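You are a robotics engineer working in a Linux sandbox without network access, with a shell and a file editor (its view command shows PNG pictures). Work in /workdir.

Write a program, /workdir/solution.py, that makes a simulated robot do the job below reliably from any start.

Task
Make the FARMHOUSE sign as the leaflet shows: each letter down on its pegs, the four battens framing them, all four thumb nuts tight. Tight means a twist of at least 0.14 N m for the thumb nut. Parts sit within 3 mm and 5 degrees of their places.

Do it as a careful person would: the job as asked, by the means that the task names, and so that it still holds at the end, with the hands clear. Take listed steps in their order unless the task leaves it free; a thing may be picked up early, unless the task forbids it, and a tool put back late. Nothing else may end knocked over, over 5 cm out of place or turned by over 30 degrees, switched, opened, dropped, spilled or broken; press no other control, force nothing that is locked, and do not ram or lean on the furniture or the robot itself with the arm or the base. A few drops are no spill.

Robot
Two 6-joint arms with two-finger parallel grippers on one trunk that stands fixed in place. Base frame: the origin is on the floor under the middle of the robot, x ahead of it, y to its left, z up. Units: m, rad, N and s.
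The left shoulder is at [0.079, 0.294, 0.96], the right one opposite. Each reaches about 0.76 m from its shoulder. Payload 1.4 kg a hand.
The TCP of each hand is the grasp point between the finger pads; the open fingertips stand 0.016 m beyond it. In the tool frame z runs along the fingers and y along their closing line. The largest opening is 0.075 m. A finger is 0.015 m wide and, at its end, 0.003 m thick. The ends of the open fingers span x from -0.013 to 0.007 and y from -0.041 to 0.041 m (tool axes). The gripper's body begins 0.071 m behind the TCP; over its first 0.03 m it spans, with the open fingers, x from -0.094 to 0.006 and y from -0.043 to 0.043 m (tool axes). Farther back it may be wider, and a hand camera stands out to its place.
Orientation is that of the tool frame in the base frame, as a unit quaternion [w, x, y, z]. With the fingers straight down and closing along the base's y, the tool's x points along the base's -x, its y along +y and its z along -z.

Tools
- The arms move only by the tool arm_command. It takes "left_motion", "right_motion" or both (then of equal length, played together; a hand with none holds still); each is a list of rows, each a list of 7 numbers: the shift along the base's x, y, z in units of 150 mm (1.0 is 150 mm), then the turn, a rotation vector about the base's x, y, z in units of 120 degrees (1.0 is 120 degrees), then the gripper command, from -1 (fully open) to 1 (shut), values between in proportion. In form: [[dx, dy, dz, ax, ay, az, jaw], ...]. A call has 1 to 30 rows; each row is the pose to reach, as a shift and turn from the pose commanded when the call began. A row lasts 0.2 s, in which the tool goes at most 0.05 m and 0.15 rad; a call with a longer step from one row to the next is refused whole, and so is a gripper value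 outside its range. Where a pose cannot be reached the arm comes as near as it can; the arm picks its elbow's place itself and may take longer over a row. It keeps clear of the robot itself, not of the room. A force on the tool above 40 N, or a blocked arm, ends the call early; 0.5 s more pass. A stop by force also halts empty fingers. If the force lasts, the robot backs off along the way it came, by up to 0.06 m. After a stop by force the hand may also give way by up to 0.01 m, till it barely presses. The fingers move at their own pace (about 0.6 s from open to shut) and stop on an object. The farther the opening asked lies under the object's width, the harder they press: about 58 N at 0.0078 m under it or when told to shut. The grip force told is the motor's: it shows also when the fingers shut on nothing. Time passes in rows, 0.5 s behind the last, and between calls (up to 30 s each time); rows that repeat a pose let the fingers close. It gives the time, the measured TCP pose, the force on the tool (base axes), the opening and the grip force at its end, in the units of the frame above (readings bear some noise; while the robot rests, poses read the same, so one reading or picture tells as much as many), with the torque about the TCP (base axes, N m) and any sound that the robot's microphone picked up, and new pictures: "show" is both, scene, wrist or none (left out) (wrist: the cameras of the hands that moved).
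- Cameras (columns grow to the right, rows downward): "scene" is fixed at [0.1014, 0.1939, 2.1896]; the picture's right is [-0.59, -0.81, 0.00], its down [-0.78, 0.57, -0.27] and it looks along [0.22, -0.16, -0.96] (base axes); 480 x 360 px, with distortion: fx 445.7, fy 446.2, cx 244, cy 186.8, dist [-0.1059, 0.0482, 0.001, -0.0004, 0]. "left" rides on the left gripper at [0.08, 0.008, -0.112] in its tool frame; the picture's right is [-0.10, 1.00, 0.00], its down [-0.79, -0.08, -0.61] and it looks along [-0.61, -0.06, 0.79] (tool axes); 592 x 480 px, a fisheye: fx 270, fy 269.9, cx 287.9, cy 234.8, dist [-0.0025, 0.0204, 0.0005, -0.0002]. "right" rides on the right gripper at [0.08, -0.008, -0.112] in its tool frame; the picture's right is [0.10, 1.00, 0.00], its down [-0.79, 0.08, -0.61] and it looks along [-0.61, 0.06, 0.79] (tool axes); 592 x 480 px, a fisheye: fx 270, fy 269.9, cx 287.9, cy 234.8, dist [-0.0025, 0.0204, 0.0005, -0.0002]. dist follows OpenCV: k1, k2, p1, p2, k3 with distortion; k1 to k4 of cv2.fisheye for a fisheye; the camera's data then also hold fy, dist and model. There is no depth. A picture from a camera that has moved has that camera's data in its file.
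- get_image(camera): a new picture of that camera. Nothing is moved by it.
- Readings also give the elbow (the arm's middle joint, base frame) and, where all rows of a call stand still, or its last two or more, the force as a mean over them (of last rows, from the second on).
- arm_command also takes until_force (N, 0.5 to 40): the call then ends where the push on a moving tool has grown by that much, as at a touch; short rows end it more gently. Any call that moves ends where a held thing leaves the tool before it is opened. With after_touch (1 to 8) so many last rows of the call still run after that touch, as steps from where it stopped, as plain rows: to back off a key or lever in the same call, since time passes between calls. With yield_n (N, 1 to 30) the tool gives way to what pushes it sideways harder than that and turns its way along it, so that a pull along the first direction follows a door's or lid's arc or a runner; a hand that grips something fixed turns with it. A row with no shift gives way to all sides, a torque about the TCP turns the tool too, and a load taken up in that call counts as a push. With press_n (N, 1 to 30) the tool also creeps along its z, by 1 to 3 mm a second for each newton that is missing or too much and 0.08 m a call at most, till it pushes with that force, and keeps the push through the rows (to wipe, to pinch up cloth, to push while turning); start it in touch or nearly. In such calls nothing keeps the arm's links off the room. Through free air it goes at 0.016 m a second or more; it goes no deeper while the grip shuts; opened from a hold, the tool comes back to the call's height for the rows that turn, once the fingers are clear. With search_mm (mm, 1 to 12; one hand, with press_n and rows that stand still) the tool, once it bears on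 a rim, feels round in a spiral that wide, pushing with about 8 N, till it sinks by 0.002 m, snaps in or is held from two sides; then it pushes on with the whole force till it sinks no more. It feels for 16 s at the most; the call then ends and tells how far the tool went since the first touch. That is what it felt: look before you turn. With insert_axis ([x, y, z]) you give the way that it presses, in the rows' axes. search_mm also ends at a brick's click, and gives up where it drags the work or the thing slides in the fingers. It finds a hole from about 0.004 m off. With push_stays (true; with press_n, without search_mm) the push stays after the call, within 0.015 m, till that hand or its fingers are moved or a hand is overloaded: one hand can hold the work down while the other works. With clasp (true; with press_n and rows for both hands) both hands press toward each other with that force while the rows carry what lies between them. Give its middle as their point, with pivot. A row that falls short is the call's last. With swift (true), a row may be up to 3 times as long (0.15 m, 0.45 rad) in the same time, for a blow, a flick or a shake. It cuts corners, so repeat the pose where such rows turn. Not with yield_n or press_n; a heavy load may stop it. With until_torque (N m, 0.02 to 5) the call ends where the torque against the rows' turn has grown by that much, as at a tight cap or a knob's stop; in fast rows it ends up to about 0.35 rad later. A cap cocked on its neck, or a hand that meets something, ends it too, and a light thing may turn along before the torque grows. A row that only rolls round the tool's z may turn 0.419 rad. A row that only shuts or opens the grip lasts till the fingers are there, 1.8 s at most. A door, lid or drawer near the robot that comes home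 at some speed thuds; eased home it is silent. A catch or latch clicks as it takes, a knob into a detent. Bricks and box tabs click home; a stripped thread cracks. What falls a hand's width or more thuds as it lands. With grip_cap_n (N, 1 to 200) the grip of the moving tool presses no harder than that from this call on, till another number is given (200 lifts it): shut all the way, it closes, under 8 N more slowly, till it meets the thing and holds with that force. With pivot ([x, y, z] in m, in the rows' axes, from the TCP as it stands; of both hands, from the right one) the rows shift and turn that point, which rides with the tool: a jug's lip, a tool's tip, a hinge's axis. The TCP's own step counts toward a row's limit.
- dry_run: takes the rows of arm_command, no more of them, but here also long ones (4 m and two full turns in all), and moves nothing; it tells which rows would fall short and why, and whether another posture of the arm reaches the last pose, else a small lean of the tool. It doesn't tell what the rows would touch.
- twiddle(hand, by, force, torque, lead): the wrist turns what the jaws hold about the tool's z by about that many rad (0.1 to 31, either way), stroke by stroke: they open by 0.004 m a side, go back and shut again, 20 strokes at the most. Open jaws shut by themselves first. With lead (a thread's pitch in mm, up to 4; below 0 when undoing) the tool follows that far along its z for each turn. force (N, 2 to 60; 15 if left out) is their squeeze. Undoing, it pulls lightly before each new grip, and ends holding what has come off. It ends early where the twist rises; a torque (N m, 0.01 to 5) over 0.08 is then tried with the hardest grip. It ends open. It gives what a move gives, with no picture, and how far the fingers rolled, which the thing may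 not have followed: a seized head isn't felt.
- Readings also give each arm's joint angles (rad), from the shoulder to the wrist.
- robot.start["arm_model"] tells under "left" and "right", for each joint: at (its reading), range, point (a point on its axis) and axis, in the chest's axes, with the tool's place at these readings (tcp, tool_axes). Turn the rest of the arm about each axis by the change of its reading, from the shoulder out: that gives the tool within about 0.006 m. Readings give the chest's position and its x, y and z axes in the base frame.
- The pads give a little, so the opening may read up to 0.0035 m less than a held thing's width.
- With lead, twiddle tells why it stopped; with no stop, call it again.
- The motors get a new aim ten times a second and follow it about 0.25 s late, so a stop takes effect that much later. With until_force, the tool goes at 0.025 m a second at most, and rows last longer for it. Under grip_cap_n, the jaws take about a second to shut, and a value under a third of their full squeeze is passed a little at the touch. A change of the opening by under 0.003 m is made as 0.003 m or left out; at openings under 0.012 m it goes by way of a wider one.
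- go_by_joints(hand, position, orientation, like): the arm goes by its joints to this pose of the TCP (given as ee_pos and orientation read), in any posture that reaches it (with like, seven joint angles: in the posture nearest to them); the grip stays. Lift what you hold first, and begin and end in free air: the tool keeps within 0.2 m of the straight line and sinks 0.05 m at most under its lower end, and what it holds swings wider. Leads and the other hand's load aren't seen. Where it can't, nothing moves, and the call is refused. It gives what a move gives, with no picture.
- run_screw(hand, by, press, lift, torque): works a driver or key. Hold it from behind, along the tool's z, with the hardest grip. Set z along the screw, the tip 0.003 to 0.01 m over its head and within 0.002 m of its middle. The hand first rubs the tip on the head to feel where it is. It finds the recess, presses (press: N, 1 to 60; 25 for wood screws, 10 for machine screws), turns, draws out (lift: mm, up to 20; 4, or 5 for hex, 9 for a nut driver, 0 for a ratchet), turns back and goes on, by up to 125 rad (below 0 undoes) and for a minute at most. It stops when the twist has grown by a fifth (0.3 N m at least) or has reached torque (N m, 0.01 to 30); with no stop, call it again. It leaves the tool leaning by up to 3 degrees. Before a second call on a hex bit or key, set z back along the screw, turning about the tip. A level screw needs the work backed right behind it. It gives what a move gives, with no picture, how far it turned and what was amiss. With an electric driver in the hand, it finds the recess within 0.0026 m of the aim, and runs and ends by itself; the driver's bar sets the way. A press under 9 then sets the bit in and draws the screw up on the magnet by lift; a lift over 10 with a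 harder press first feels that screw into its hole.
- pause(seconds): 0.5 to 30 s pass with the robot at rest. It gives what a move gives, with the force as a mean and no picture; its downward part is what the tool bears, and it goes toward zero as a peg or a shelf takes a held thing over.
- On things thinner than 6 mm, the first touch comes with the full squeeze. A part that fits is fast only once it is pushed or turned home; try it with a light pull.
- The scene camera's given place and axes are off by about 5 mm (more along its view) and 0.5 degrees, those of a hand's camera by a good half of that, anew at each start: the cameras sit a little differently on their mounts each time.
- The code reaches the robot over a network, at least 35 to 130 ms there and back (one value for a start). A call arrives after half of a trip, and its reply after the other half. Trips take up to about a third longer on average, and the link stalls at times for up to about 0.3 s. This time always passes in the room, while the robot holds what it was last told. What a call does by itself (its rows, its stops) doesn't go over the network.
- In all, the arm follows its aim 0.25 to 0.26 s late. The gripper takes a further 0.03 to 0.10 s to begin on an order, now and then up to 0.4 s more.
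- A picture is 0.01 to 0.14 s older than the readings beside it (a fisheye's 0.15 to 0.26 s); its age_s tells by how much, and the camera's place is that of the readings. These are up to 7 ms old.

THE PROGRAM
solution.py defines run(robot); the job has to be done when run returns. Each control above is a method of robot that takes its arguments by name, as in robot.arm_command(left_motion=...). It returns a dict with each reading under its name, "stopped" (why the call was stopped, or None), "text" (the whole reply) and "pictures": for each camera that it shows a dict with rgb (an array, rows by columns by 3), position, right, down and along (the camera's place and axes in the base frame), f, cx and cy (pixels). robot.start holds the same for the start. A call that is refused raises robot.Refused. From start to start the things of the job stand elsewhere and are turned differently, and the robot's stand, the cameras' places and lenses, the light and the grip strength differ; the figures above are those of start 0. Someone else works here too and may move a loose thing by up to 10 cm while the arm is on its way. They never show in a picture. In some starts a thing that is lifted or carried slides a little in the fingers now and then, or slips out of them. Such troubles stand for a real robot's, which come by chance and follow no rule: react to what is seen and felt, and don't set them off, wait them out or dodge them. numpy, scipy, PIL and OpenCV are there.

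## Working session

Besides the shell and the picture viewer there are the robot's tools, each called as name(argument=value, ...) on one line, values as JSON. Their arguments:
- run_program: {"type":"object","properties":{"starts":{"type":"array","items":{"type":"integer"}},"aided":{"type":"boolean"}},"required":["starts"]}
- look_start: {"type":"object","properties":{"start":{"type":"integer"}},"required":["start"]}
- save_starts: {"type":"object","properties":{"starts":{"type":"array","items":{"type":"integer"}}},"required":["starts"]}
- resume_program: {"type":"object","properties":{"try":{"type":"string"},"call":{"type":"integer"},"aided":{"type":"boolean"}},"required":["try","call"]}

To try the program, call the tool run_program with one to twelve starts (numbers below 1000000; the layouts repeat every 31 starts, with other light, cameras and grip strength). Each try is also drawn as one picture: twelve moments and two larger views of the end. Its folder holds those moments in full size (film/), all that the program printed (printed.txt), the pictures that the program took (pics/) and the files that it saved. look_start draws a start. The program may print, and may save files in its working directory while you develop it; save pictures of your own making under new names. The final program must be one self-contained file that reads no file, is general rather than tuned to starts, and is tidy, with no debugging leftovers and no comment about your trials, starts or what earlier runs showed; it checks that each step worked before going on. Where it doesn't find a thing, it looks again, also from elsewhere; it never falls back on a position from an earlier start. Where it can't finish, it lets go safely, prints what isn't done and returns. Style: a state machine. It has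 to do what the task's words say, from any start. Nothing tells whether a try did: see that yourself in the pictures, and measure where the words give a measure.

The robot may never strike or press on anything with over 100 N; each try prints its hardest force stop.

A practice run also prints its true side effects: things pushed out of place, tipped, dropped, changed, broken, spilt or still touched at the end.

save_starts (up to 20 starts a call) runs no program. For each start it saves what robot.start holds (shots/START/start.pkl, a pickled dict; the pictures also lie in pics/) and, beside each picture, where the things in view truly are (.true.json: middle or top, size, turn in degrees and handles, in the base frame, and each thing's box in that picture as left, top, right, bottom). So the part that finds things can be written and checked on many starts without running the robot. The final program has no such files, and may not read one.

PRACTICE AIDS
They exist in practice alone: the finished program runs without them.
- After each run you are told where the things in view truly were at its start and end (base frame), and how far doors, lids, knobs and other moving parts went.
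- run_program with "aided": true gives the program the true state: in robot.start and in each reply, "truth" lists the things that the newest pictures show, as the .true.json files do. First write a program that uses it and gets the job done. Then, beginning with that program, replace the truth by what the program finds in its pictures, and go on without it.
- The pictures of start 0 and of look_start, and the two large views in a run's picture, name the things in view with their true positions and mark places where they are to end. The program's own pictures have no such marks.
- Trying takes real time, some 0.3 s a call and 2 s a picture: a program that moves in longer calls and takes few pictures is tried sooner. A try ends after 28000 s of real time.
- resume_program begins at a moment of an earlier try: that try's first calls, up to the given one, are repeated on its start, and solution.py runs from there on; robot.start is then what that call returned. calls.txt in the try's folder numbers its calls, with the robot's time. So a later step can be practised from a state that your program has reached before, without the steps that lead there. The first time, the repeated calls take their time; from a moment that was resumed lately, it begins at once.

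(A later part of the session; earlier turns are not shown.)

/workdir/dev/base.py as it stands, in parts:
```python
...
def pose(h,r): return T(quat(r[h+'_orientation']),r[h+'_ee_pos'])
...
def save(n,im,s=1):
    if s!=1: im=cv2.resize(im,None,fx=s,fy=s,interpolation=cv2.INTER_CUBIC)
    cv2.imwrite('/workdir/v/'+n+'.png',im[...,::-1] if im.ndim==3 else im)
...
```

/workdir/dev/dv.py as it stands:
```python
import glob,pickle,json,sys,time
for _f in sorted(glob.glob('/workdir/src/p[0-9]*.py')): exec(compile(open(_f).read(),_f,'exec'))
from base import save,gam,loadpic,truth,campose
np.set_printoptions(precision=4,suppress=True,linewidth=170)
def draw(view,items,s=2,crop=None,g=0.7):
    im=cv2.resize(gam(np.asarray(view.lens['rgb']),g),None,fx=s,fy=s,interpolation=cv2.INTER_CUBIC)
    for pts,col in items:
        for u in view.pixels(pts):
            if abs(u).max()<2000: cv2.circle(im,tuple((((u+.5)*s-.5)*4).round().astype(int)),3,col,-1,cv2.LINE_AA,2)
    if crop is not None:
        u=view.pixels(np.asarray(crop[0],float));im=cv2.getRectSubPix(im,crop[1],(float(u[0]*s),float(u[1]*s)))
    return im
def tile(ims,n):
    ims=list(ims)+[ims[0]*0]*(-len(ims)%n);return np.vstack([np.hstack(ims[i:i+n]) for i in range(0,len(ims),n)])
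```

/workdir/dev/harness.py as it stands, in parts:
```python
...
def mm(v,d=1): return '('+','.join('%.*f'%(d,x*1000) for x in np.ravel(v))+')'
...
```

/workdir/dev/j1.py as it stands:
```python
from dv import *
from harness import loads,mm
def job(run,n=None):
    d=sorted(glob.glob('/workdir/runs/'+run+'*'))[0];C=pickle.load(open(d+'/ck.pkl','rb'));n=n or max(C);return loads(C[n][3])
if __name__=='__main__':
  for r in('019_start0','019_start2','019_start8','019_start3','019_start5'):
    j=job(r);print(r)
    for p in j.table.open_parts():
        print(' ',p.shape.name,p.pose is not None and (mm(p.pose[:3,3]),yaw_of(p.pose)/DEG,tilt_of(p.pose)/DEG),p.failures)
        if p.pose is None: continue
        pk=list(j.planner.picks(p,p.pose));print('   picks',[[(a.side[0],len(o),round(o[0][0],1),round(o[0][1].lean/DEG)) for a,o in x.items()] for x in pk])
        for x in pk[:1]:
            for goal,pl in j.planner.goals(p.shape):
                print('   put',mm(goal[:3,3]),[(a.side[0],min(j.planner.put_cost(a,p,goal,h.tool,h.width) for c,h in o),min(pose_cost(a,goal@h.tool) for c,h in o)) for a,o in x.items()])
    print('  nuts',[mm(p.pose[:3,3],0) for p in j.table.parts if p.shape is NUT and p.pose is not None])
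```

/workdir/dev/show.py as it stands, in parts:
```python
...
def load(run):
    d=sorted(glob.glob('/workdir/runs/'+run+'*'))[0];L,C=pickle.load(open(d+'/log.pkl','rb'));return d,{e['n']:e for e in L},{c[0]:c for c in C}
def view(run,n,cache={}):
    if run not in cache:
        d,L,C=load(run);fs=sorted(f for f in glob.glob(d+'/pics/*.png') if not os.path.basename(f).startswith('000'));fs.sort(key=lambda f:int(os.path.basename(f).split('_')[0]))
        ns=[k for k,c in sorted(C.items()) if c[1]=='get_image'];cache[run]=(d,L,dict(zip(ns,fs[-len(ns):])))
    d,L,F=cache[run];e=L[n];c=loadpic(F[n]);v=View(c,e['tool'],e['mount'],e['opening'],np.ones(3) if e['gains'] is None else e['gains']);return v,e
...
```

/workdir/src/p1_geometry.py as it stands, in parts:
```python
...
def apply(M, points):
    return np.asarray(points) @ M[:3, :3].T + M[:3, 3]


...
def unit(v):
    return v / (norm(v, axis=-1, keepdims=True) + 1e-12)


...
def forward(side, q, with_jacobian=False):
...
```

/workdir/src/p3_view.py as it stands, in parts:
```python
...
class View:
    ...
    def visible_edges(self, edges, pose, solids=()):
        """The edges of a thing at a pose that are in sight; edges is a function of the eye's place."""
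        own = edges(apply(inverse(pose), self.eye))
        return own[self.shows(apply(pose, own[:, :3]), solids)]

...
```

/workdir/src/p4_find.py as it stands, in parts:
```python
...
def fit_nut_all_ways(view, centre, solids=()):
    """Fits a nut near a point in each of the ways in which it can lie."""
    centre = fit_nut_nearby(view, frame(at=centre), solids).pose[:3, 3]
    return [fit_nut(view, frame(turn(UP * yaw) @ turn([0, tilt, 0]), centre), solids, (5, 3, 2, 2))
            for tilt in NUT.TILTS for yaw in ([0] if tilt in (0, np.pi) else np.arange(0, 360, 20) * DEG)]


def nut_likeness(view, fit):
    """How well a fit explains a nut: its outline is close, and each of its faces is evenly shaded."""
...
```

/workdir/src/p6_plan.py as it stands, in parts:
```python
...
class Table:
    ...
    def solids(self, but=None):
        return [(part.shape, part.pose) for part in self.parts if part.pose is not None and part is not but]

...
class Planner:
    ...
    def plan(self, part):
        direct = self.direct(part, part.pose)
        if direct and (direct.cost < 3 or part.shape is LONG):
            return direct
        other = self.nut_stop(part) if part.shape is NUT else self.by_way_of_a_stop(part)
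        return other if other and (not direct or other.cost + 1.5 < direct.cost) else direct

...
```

View /workdir/v/o.png

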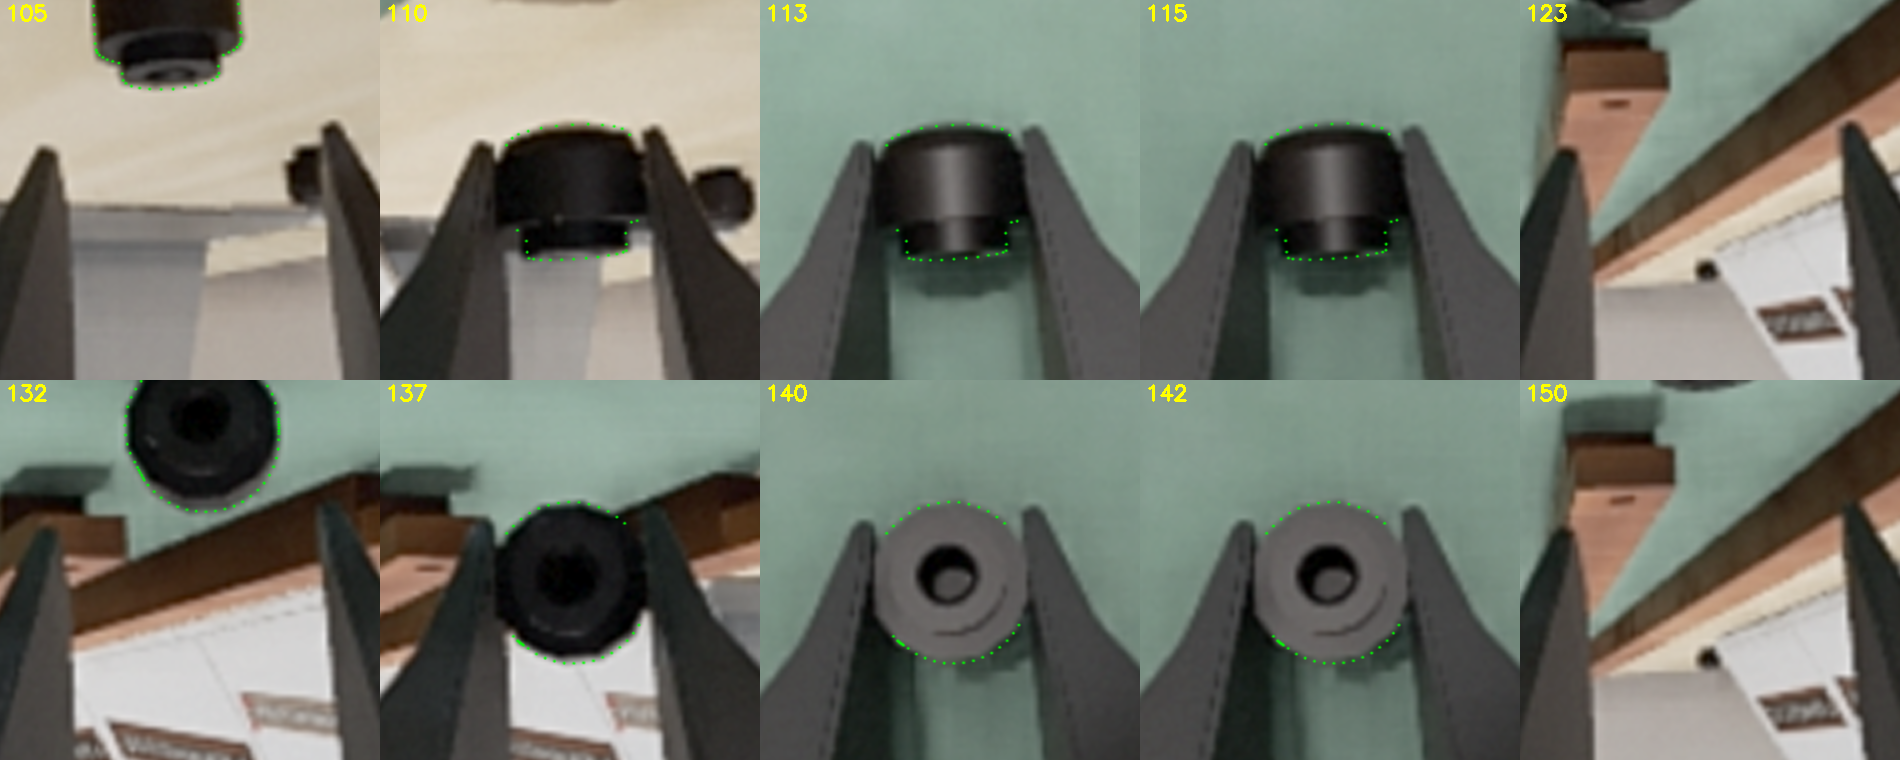

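```bash
cd /workdir/dev; cat > in1.py <<'EOF'
from show import *
from j1 import job
import dv
ims=[]
for a in sys.argv[1:]:
    if '_' in a: run=a;continue
    n=int(a);v,e=view(run,n);d=sorted(glob.glob('/workdir/runs/'+run+'*'))[0];C=pickle.load(open(d+'/ck.pkl','rb'));k=max(x for x in C if x<n);j=job(run,k);P=j.plan.part.pose
    fits=fit_nut_all_ways(v,P[:3,3],j.table.solids(but=j.plan.part));L=np.array([nut_likeness(v,f) for f in fits]);b=fits[L.argmax()]
    print(n,'prior axis',P[:3,2],'sight',unit(v.eye-P[:3,3]),'best',b.pose[:3,2],'%.2f'%b.closeness)
    for i in range(3): print('   ',np.round(L[1+18*i:19+18*i]-L.max(),2))
    ed=v.visible_edges(NUT.edges,b.pose);ims.append(draw(v,[(apply(b.pose,ed[:,:3]),(0,255,0))],5,(b.pose[:3,3],(300,300))))
save('o',tile(ims,min(6,len(ims))))
EOF
grep -A2 '^inspect' ../runs/028_start2/trace.txt | grep see | awk '{printf "%s ",$2}'; echo; python3 in1.py 028_start2 123 177 234 237 240 267
```

```text
55 96 123 150 177 204 234 266 307 311 354 444 
123 prior axis [0.866 0.5   0.   ] sight [-0.9082 -0.1796  0.3779] best [-0.837  -0.5471  0.0019] 0.78
    [-0.51 -0.44 -0.36 -0.32 -0.48 -0.33 -0.28 -0.27 -0.25 -0.27 -0.27 -0.46 -0.28 -0.38 -0.45 -0.48 -0.36 -0.27]
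    [-0.48 -0.2  -0.17 -0.46 -0.36 -0.52 -0.25 -0.26 -0.27 -0.39 -0.02  0.   -0.26 -0.36 -0.58 -0.37 -0.44 -0.44]
    [-0.44 -0.35 -0.4  -0.42 -0.29 -0.38 -0.53 -0.36 -0.36 -0.38 -0.34 -0.29 -0.31 -0.49 -0.26 -0.37 -0.33 -0.32]
177 prior axis [ 1. -0.  0.] sight [-0.9116 -0.1911  0.3641] best [-0.9998 -0.0176  0.0001] 0.82
    [-0.39 -0.44 -0.35 -0.33 -0.51 -0.29 -0.24 -0.27 -0.36 -0.16 -0.16 -0.19 -0.32 -0.38 -0.34 -0.5  -0.31 -0.26]
    [-0.15 -0.19 -0.44 -0.29 -0.3  -0.47 -0.24 -0.27 -0.36  0.   -0.22 -0.25 -0.26 -0.32 -0.57 -0.33 -0.47 -0.22]
    [-0.36 -0.31 -0.45 -0.4  -0.39 -0.43 -0.52 -0.48 -0.3  -0.28 -0.38 -0.3  -0.4  -0.5  -0.31 -0.28 -0.42 -0.28]
234 prior axis [ 1. -0.  0.] sight [-0.9101 -0.1961  0.3651] best [-0.9989  0.0476 -0.0021] 0.82
    [-0.46 -0.51 -0.33 -0.39 -0.49 -0.38 -0.29 -0.3  -0.38 -0.31 -0.2  -0.21 -0.26 -0.33 -0.36 -0.43 -0.37 -0.31]
    [-0.17 -0.2  -0.45 -0.48 -0.37 -0.5  -0.35 -0.35  0.   -0.   -0.29 -0.27 -0.27 -0.24 -0.58 -0.4  -0.48 -0.15]
    [-0.41 -0.39 -0.4  -0.34 -0.41 -0.39 -0.51 -0.37 -0.28 -0.29 -0.36 -0.35 -0.39 -0.42 -0.33 -0.28 -0.46 -0.49]
237 prior axis [ 1. -0.  0.] sight [-0.0489 -0.9293  0.3661] best [ 0.9997  0.0245 -0.0043] 0.66
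    [-0.66 -0.83 -0.74 -0.77 -0.73 -0.68 -0.55 -0.62 -0.51 -0.57 -0.71 -0.64 -0.65 -0.52 -0.49 -0.74 -0.69 -0.59]
    [ 0.   -0.01 -0.8  -0.76 -0.62 -0.68 -0.69 -0.54 -0.37 -0.18 -0.41 -0.7  -0.6  -0.61 -0.6  -0.7  -0.62 -0.13]
    [-0.69 -0.78 -0.6  -0.63 -0.65 -0.62 -0.74 -0.69 -0.57 -0.45 -0.55 -0.65 -0.62 -0.68 -0.68 -0.72 -0.66 -0.69]
240 prior axis [ 1. -0.  0.] sight [ 0.8854 -0.2855  0.3667] best [ 0.9967  0.0814 -0.0047] 0.79
    [-0.64 -0.4  -0.42 -0.54 -0.65 -0.6  -0.56 -0.52 -0.66 -0.51 -0.41 -0.43 -0.16 -0.28 -0.33 -0.38 -0.39 -0.41]
    [-0.01  0.   -0.39 -0.58 -0.64 -0.58 -0.6  -0.59 -0.64 -0.25 -0.48 -0.62 -0.61 -0.51 -0.47 -0.5  -0.51 -0.43]
    [-0.51 -0.42 -0.32 -0.24 -0.31 -0.46 -0.47 -0.45 -0.54 -0.63 -0.55 -0.55 -0.5  -0.63 -0.61 -0.54 -0.55 -0.46]Traceback (most recent call last):
  File "/workdir/dev/in1.py", line 7, in <module>
    n=int(a);v,e=view(run,n);d=sorted(glob.glob('/workdir/runs/'+run+'*'))[0];C=pickle.load(open(d+'/ck.pkl','rb'));k=max(x for x in C if x<n);j=job(run,k);P=j.plan.part.pose
                 ~~~~^^^^^^^
  File "/workdir/dev/show.py", line 9, in view
    d,L,F=cache[run];e=L[n];c=loadpic(F[n]);v=View(c,e['tool'],e['mount'],e['opening'],np.ones(3) if e['gains'] is None else e['gains']);return v,e
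                       ~^^^
KeyError: 267
```

View /workdir/v/o.png

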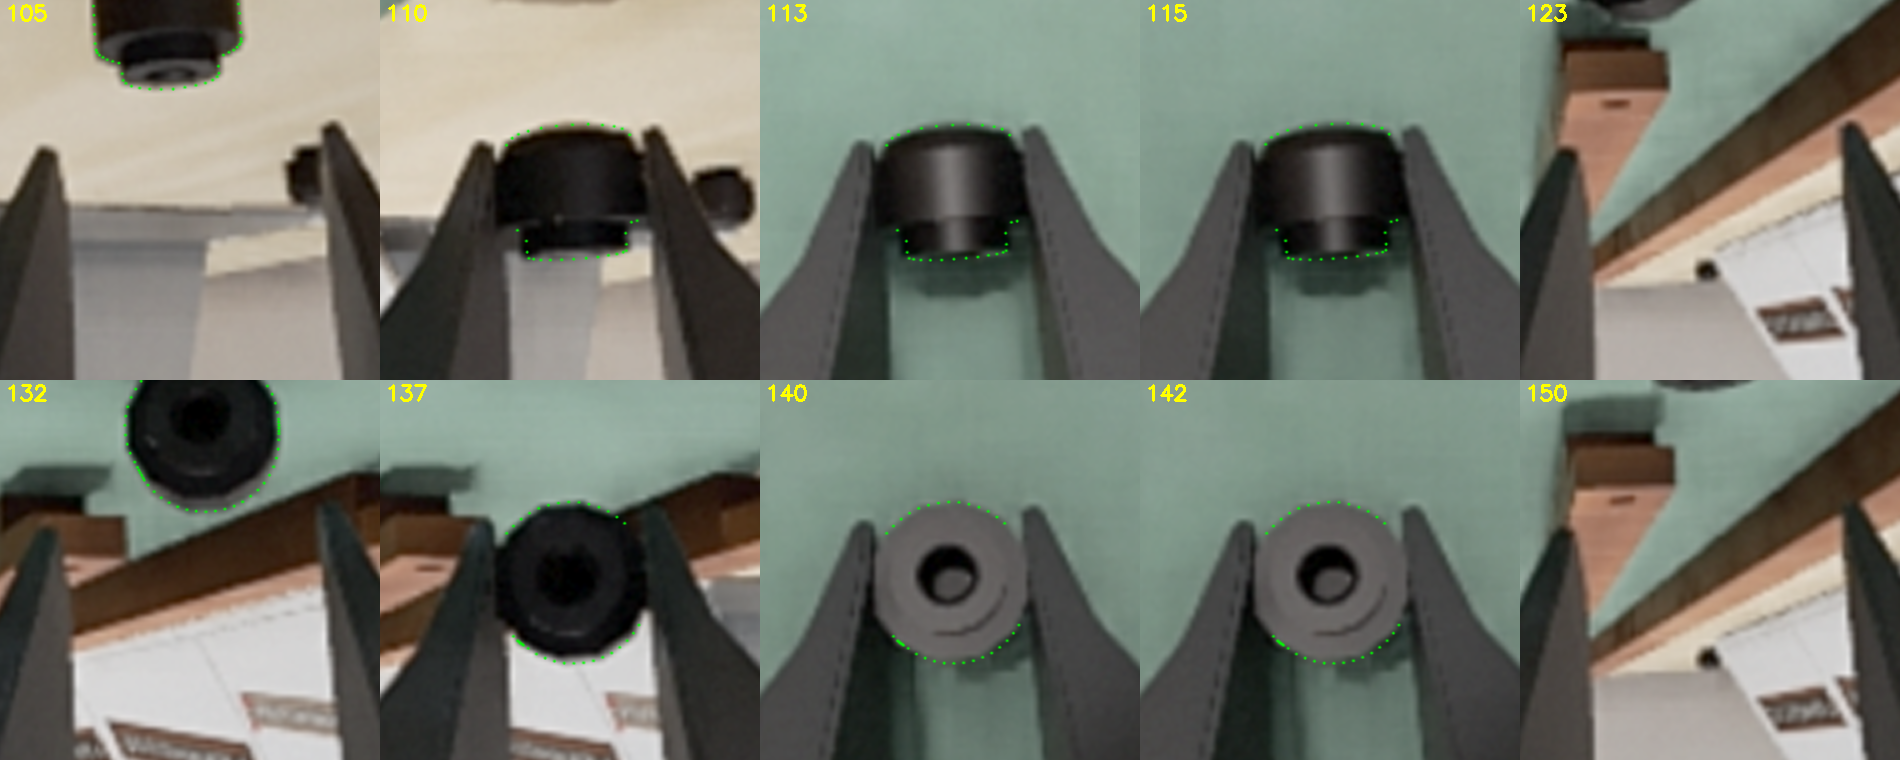

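```bash
cd /workdir/dev; awk '/^inspect 489/{c=1} c' ../runs/028_start14/trace.txt | grep '^approach\|^!!\|fit\|ways' | cut -c1-110 | head -50; N=$(grep -B1 'fit thumb nut none' ../runs/028_start14/trace.txt | grep see | awk '{printf "%s ",$2}'); python3 show.py 028_start14 "at=(0.012,0,0.025)" "size=(380,380)" s=3 cols=5 $(echo $N | cut -d' ' -f1-9) 504
```

```text
    ways a68 (-372,-55,2) c0.71 -0.28 -0.02@200 -0.12@180 0.00@20 -0.28
    ways a69 (-372,-55,2) c0.72 -0.22 -0.14@320 -0.13@320 0.00@40 -0.20
approach 500 t807 rt1638 thumb nut stop cost10.4 at(-374,-54,2) yaw-154 tilt122 left w21 o37 p10 l-0 to(-372,-
    fit thumb nut 0.56/47 (1.5,-0.1,0.6) tilt122.2
    fit thumb nut none
!! Lost the thumb nut does not show where it should be 506
    ways a68 (-372,-55,-1) c0.75 -0.27 0.00@220 -0.09@260 -0.06@20 -0.22
    ways a68 (-372,-55,-1) c0.70 -0.15 -0.07@40 -0.08@0 0.00@20 -0.15
    ways a35 (-372,-55,-1) c0.72 -0.23 -0.03@200 -0.14@240 0.00@20 -0.22
    ways a22 (-372,-55,-1) c0.73 -0.21 0.00@220 -0.17@340 -0.08@20 -0.29
approach 527 t865 rt1718 thumb nut stop cost10.4 at(-372,-55,2) yaw-159 tilt122 left w21 o37 p10 l-0 to(-372,-
    fit thumb nut 0.61/51 (-1.0,-1.0,0.6) tilt122.4
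    fit thumb nut none
!! Lost the thumb nut does not show where it should be 532
```

View /workdir/v/o.png

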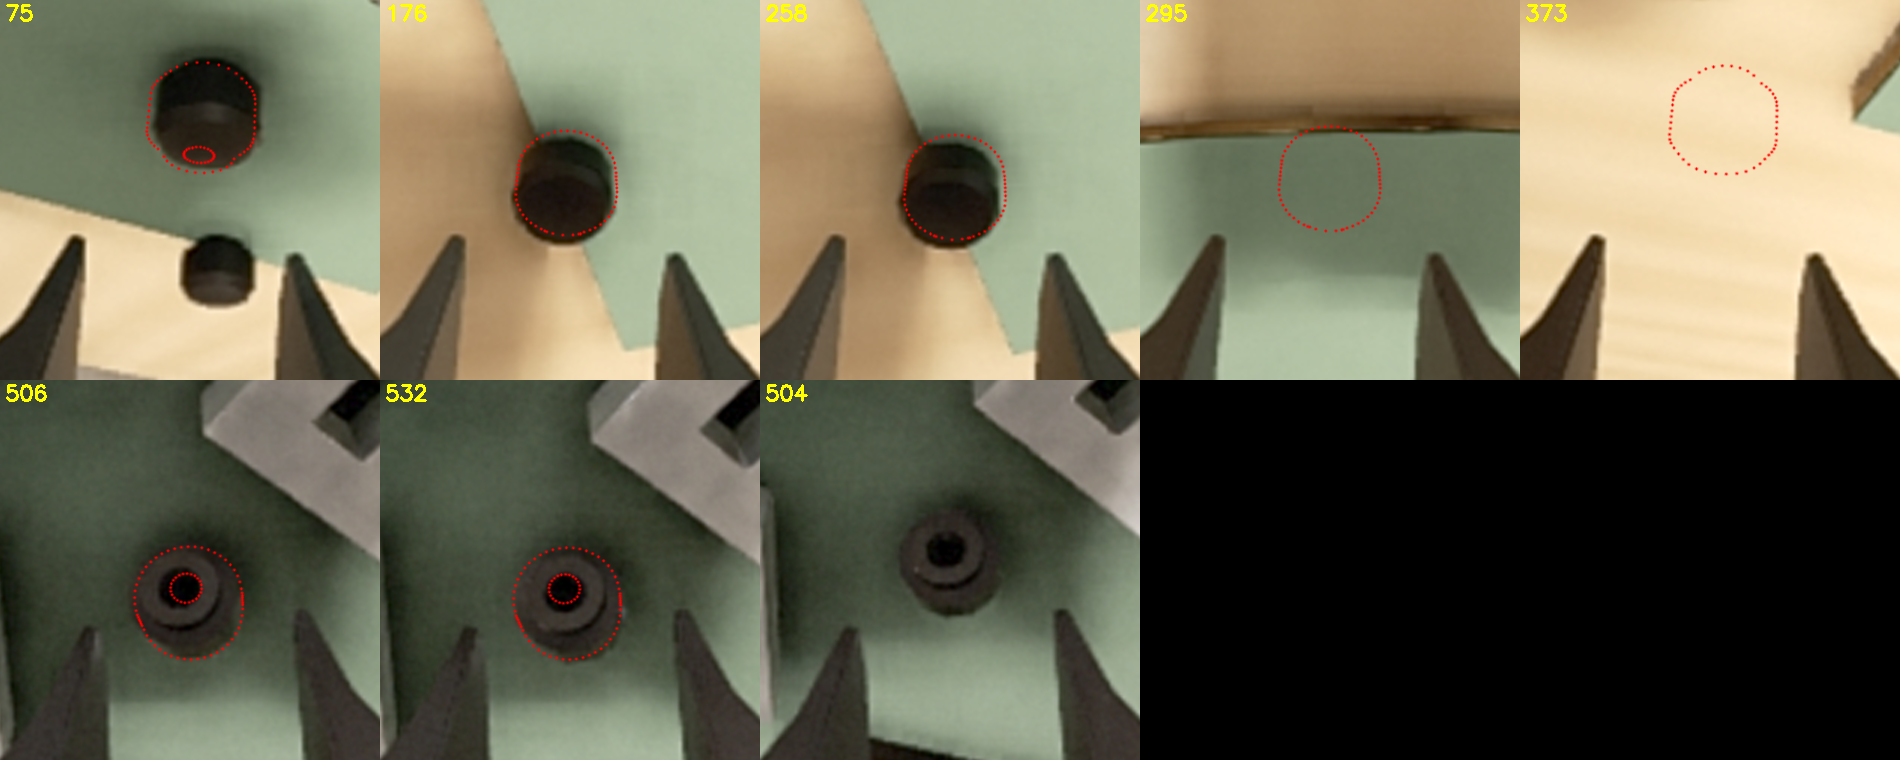

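```bash
cd /workdir/dev; awk '/^inspect/{c=1} /^run_down 362/{c=0;exit} c' ../runs/028_start14/trace.txt | awk '/^align/{a=1} /^inspect|^approach|^seek/{a=0} !a' | grep '^approach\|^!!\|fit\|ways\|^seek\|^survey\|^grip' | cut -c1-125 | head -90
```

```text
    ways a68 (235,91,1) c0.48 -0.18 0.00@60 -0.12@20 -0.05@340 -0.28
    ways a67 (235,91,1) c0.30 -0.13 -0.29@80 -0.22@280 -0.24@260 0.00
!! Lost the thumb nut does not show where it should be 56
seek 57 t125 rt215 
    ways a65 (359,71,-1) c0.85 -0.05 -0.13@220 -0.13@220 -0.03@220 0.00
    ways a67 (359,71,-1) c0.83 -0.06 -0.09@40 -0.14@220 -0.10@220 0.00
    ways a66 (359,71,-1) c0.85 -0.18 -0.17@40 -0.16@220 -0.11@220 0.00
approach 72 t145 rt258 thumb nut stop cost10.9 at(360,70,-1) yaw-180 tilt180 right w21 o37 p36 l0 to(372,0,2) tilt122
    fit thumb nut none
!! Lost the thumb nut does not show where it should be 75
seek 76 t155 rt268 
approach 82 t159 rt278 thumb nut  cost0.0 at(351,65,14) yaw-0 tilt0 right w21 o37 p10 l0
    fit thumb nut 1.00/61 (0.5,0.8,-1.4) tilt0.3
    fit thumb nut 0.95/57 (0.6,1.1,-1.8) tilt0.4
grip 88 t169 rt294 
    fit thumb nut 1.00/20 (4.8,2.5,0.1) tilt0.7
    ways a66 (359,71,-1) c0.30 -0.06 -0.05@80 0.00@60 -0.02@120 -0.10
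    ways a65 (359,71,-1) c0.21 -0.19 0.00@20 -0.11@80 -0.10@20 -0.10
!! Lost the thumb nut does not show where it should be 154
seek 155 t256 rt592 
    ways a66 (427,112,-1) c0.84 0.00 -0.04@60 -0.14@260 -0.11@240 -0.08
    ways a35 (427,112,-1) c0.00 -0.08 -0.02@100 0.00@100 -0.05@140 -0.10
    ways a56 (427,112,-1) c0.92 -0.05 -0.10@240 0.00@220 -0.09@60 -0.03
    ways a46 (427,112,-1) c0.00 -0.04 -0.03@40 -0.02@340 0.00@200 -0.04
approach 173 t282 rt634 thumb nut  cost0.6 at(426,112,-1) yaw0 tilt0 right w21 o37 p10 l-0
    fit thumb nut none
!! Lost the thumb nut does not show where it should be 176
seek 177 t290 rt641 
    ways a68 (-365,226,-9) c0.82 0.00 -0.32@80 -0.35@240 -0.23@220 -0.23
approach 187 t302 rt662 thumb nut stop cost0.9 at(-367,226,-9) yaw-0 tilt0 left w21 o37 p47 l-0 to(-372,-55,-1) tilt0
    fit thumb nut 1.00/55 (0.1,-1.0,-1.3) tilt0.1
    fit thumb nut 1.00/55 (1.4,0.9,-1.3) tilt0.1
grip 194 t313 rt675 
    fit thumb nut 0.74/28 (-2.5,-3.0,-0.0) tilt1.3
    fit thumb nut 0.00/0 (-1.6,-1.6,9.5) tilt0.1
    fit thumb nut 0.00/0 (-1.9,2.8,6.9) tilt0.4
    ways a67 (-372,-55,-1) c0.76 0.00 -0.38@140 -0.36@220 -0.20@200 -0.17
approach 213 t334 rt731 thumb nut  cost0.0 at(-367,-56,-1) yaw0 tilt0 left w21 o37 p10 l-0
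    fit thumb nut 0.92/55 (3.1,1.2,0.3) tilt0.1
    fit thumb nut 0.87/48 (0.4,-0.2,0.5) tilt0.3
grip 220 t348 rt749 
    fit thumb nut 0.83/15 (0.5,-0.2,-0.0) tilt0.1
    ways a65 (426,112,-1) c0.82 -0.00 -0.04@60 -0.10@240 -0.04@240 0.00
    ways a56 (426,112,-1) c0.92 -0.02 -0.07@260 0.00@220 -0.04@80 -0.07
    ways a67 (426,112,-1) c0.84 0.00 -0.08@60 -0.07@260 -0.06@240 -0.10
    ways a65 (426,112,-1) c0.83 0.00 -0.10@60 -0.07@240 -0.06@60 -0.02
approach 255 t407 rt906 thumb nut  cost0.5 at(425,111,-1) yaw0 tilt0 right w21 o37 p10 l-0
    fit thumb nut none
!! Lost the thumb nut does not show where it should be 258
seek 259 t415 rt915 
approach 265 t418 rt921 thumb nut  cost0.4 at(422,103,14) yaw0 tilt0 right w21 o37 p10 l0
    fit thumb nut 1.00/62 (1.7,2.3,-1.3) tilt0.3
    fit thumb nut 0.98/59 (-0.0,-1.2,-1.9) tilt0.6
grip 271 t427 rt931 
!! Trouble the fingers missed the thumb nut 273
    ways a66 (426,113,-1) c0.31 0.00 -0.10@80 -0.17@60 -0.21@160 -0.20
    ways a66 (426,113,-1) c0.33 -0.08 -0.05@120 0.00@160 -0.18@220 -0.22
!! Lost the thumb nut does not show where it should be 282
seek 283 t451 rt957 
approach 291 t458 rt967 thumb nut  cost0.3 at(424,104,-1) yaw-0 tilt0 right w21 o37 p10 l-0
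    fit thumb nut none
!! Lost the thumb nut does not show where it should be 295
seek 296 t469 rt979 
approach 302 t472 rt990 thumb nut stop cost0.5 at(471,155,-9) yaw0 tilt0 right w21 o37 p36 l-0 to(372,-55,-1) tilt0
    fit thumb nut 1.00/35 (0.6,-0.4,0.1) tilt0.1
    fit thumb nut 0.98/40 (0.4,-1.8,-0.3) tilt0.3
grip 310 t487 rt1004 
    fit thumb nut 0.00/0 (0.0,0.0,0.0) tilt0.6
    fit thumb nut 1.00/10 (-4.7,-3.6,8.6) tilt0.7
    fit thumb nut 0.91/10 (-0.4,-0.2,6.1) tilt0.2
    ways a65 (372,-55,-1) c0.92 -0.79 -0.12@240 0.00@340 -0.05@320 -0.77
    ways a66 (372,-55,-1) c0.81 0.00 -0.25@140 -0.41@320 -0.38@320 -0.23
    ways a46 (372,-55,-1) c0.83 0.00 -0.15@260 -0.15@260 -0.33@160 -0.22
    ways a21 (372,-55,-1) c0.86 0.00 -0.18@160 -0.31@160 -0.29@320 -0.22
approach 341 t537 rt1082 thumb nut  cost0.0 at(372,-55,-1) yaw-0 tilt0 right w21 o37 p10 l0
    fit thumb nut 0.90/54 (5.1,-1.6,0.2) tilt0.1
    fit thumb nut 0.81/48 (-0.4,-0.7,0.2) tilt0.2
grip 347 t547 rt1094 
    fit thumb nut 0.90/18 (-0.2,-0.1,0.0) tilt0.5
```

```bash
cd /workdir/dev; grep '^  see [0-9]* r\|^calib\|^surv\|^grip\|^engage\|^approach' ../runs/028_start14/trace.txt | head -64 | cut -c1-50 | awk '{printf "%s | ",$0} NR%3==0{print ""}' | sed 's/  see //g'; echo; python3 - <<'EOF'
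from show import *
d,L,C=load('028_start14')
for n in (4,5,6,75,85,87,176,268): 
    if n in L: print(n,L[n]['side'],mm(L[n]['tool'][:3,3]),mm(L[n]['mount'][:3,3]),mm(forward(L[n]['side'],L[n]['q'])[:3,3]),L[n]['board'][:3,3])
for r in ('028_start16','028_start10'):
  d,L,C=load(r)
  for n,e in L.items():
    if e['state']=='approach' and e['side']=='right': print(r,n,mm(e['tool'][:3,3]),mm(e['mount'][:3,3]),mm(forward(e['side'],e['q'])[:3,3]));break
EOF
```

```text
6 r 0.92/1128 (-7.4,14.4,3.4) o75.0 | calibrate 6 t4 rt9  | 19 r 0.94/1196 (2.2,-1.9,0.3) o75.0 | 
21 r 0.95/476 (-0.2,1.4,2.0) o75.0 | 23 r 0.93/773 (-0.2,0.8,1.2) o75.0 | 26 r 0.92/418 (0.4,0.2,-0.4) o75.0 | 
survey 26 t51 rt81  | 28 r 0.91/412 (0.6,1.0,0.2) o75.0 | 30 r 0.94/583 (-1.7,-0.1,0.9) o75.0 | 
32 r 0.78/305 (-2.1,-0.0,0.4) o75.0 | 34 r 0.93/172 (-1.4,-0.7,0.9) o75.0 | 37 r 0.92/58 (0.5,1.4,0.8) o75.0 | 
39 r 0.83/158 (0.2,-1.0,0.4) o75.0 | 52 r 0.88/271 (0.1,-0.8,-0.7) o37.0 | 56 r 0.93/261 (-0.2,1.0,1.1) o37.0 | 
59 r 0.94/761 (0.3,-1.2,0.8) o37.0 | 62 r 0.90/54 (0.4,-0.6,-0.1) o37.0 | 65 r 0.92/71 (-0.1,0.2,0.7) o37.0 | 
68 r 0.95/71 (-1.2,0.3,0.5) o37.0 | approach 72 t145 rt258 thumb nut stop cost10.9 at( | 75 r 0.97/60 (0.5,0.2,0.4) o37.0 | 
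78 r 0.87/599 (0.2,-0.5,1.1) o37.0 | approach 82 t159 rt278 thumb nut  cost0.0 at(351,6 | 85 r 0.95/83 (-1.1,-0.3,0.7) o37.0 | 
87 r 0.93/71 (-0.3,-0.5,-0.1) o37.0 | grip 88 t169 rt294  | 92 r 0.96/78 (0.2,-0.8,0.4) o20.1 | 
94 r 0.96/211 (0.4,-0.2,-0.2) o20.1 | 96 r 0.95/204 (-0.2,0.1,-0.6) o20.1 | 98 r 0.90/173 (0.0,-0.3,-0.8) o20.1 | 
engage 98 t182 rt337  | 100 r 0.94/163 (-0.8,-0.0,-0.4) o20.1 | 102 r 0.95/213 (-0.6,-0.3,-0.5) o20.1 | 
104 r 0.92/181 (-0.4,0.8,-0.4) o20.1 | 106 r 0.92/183 (0.2,-0.2,-0.5) o20.1 | engage 106 t189 rt370  | 
108 r 0.91/160 (-0.6,-0.6,-0.5) o20.1 | 110 r 0.91/191 (-0.1,-0.1,-0.8) o20.1 | 112 r 0.93/186 (0.3,0.1,-0.2) o20.1 | 
engage 112 t195 rt395  | 114 r 0.91/163 (0.1,0.3,-0.4) o20.1 | 116 r 0.94/189 (0.0,0.6,-0.0) o20.1 | 
118 r 0.90/178 (0.2,0.4,0.0) o20.1 | engage 118 t200 rt422  | 120 r 0.94/172 (0.5,-0.5,-0.8) o20.1 | 
122 r 0.94/204 (-0.1,-0.1,-0.2) o20.1 | 124 r 0.94/202 (-0.1,0.3,-0.7) o20.1 | 126 r 0.97/196 (-0.2,-0.3,-0.4) o20.1 | 
engage 126 t208 rt451  | 128 r 0.91/169 (0.3,-0.2,-0.1) o20.1 | 130 r 0.94/200 (-0.2,0.1,-0.4) o20.1 | 
132 r 0.90/180 (-0.1,-0.3,-0.2) o20.1 | 134 r 0.92/182 (-0.3,0.2,-0.8) o20.1 | 136 r 0.94/164 (-0.4,0.0,-0.0) o20.1 | 
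138 r 0.95/173 (0.3,0.2,0.1) o20.1 | engage 138 t217 rt493  | 140 r 0.90/142 (0.4,0.3,-0.2) o19.9 | 
150 r 0.91/63 (0.2,0.3,0.5) o37.0 | 154 r 0.88/172 (-0.4,2.3,1.5) o37.0 | 157 r 0.89/580 (-0.0,-1.3,0.4) o37.0 | 
160 r 0.00/0 (0.0,0.0,-0.0) o37.0 | 163 r 1.00/21 (-1.5,-0.4,-0.0) o37.0 | 166 r 0.00/0 (0.0,0.0,-0.0) o37.0 | 
169 r 0.00/0 (-0.0,0.0,-0.0) o37.0 | 
6 right (83.3,-103.9,209.8) (77.8,-6.8,-114.0) (314.8,-119.3,956.6) [ 0.4263 -0.0296  0.7453]
75 right (356.4,67.3,42.5) (77.8,-6.8,-114.0) (485.5,-390.5,789.4) [ 0.4191 -0.028   0.7474]
85 right (347.6,61.9,57.7) (77.8,-6.8,-114.0) (479.4,-382.0,802.3) [ 0.4191 -0.0281  0.7474]
87 right (350.3,66.0,41.4) (77.8,-6.8,-114.0) (483.0,-383.9,786.6) [ 0.4191 -0.0281  0.7474]
176 right (424.7,110.2,41.8) (77.8,-6.8,-114.0) (525.7,-456.7,787.7) [ 0.4186 -0.0281  0.7473]
268 right (421.0,102.8,60.0) (77.8,-6.8,-114.0) (518.4,-452.8,806.0) [ 0.4182 -0.0275  0.7461]
028_start16 101 (361.1,139.1,41.7) (79.8,-6.1,-112.1) (606.3,-443.9,791.9)
028_start10 159 (409.5,-126.2,43.4) (78.0,-7.4,-107.0) (230.3,-558.2,792.4)
```

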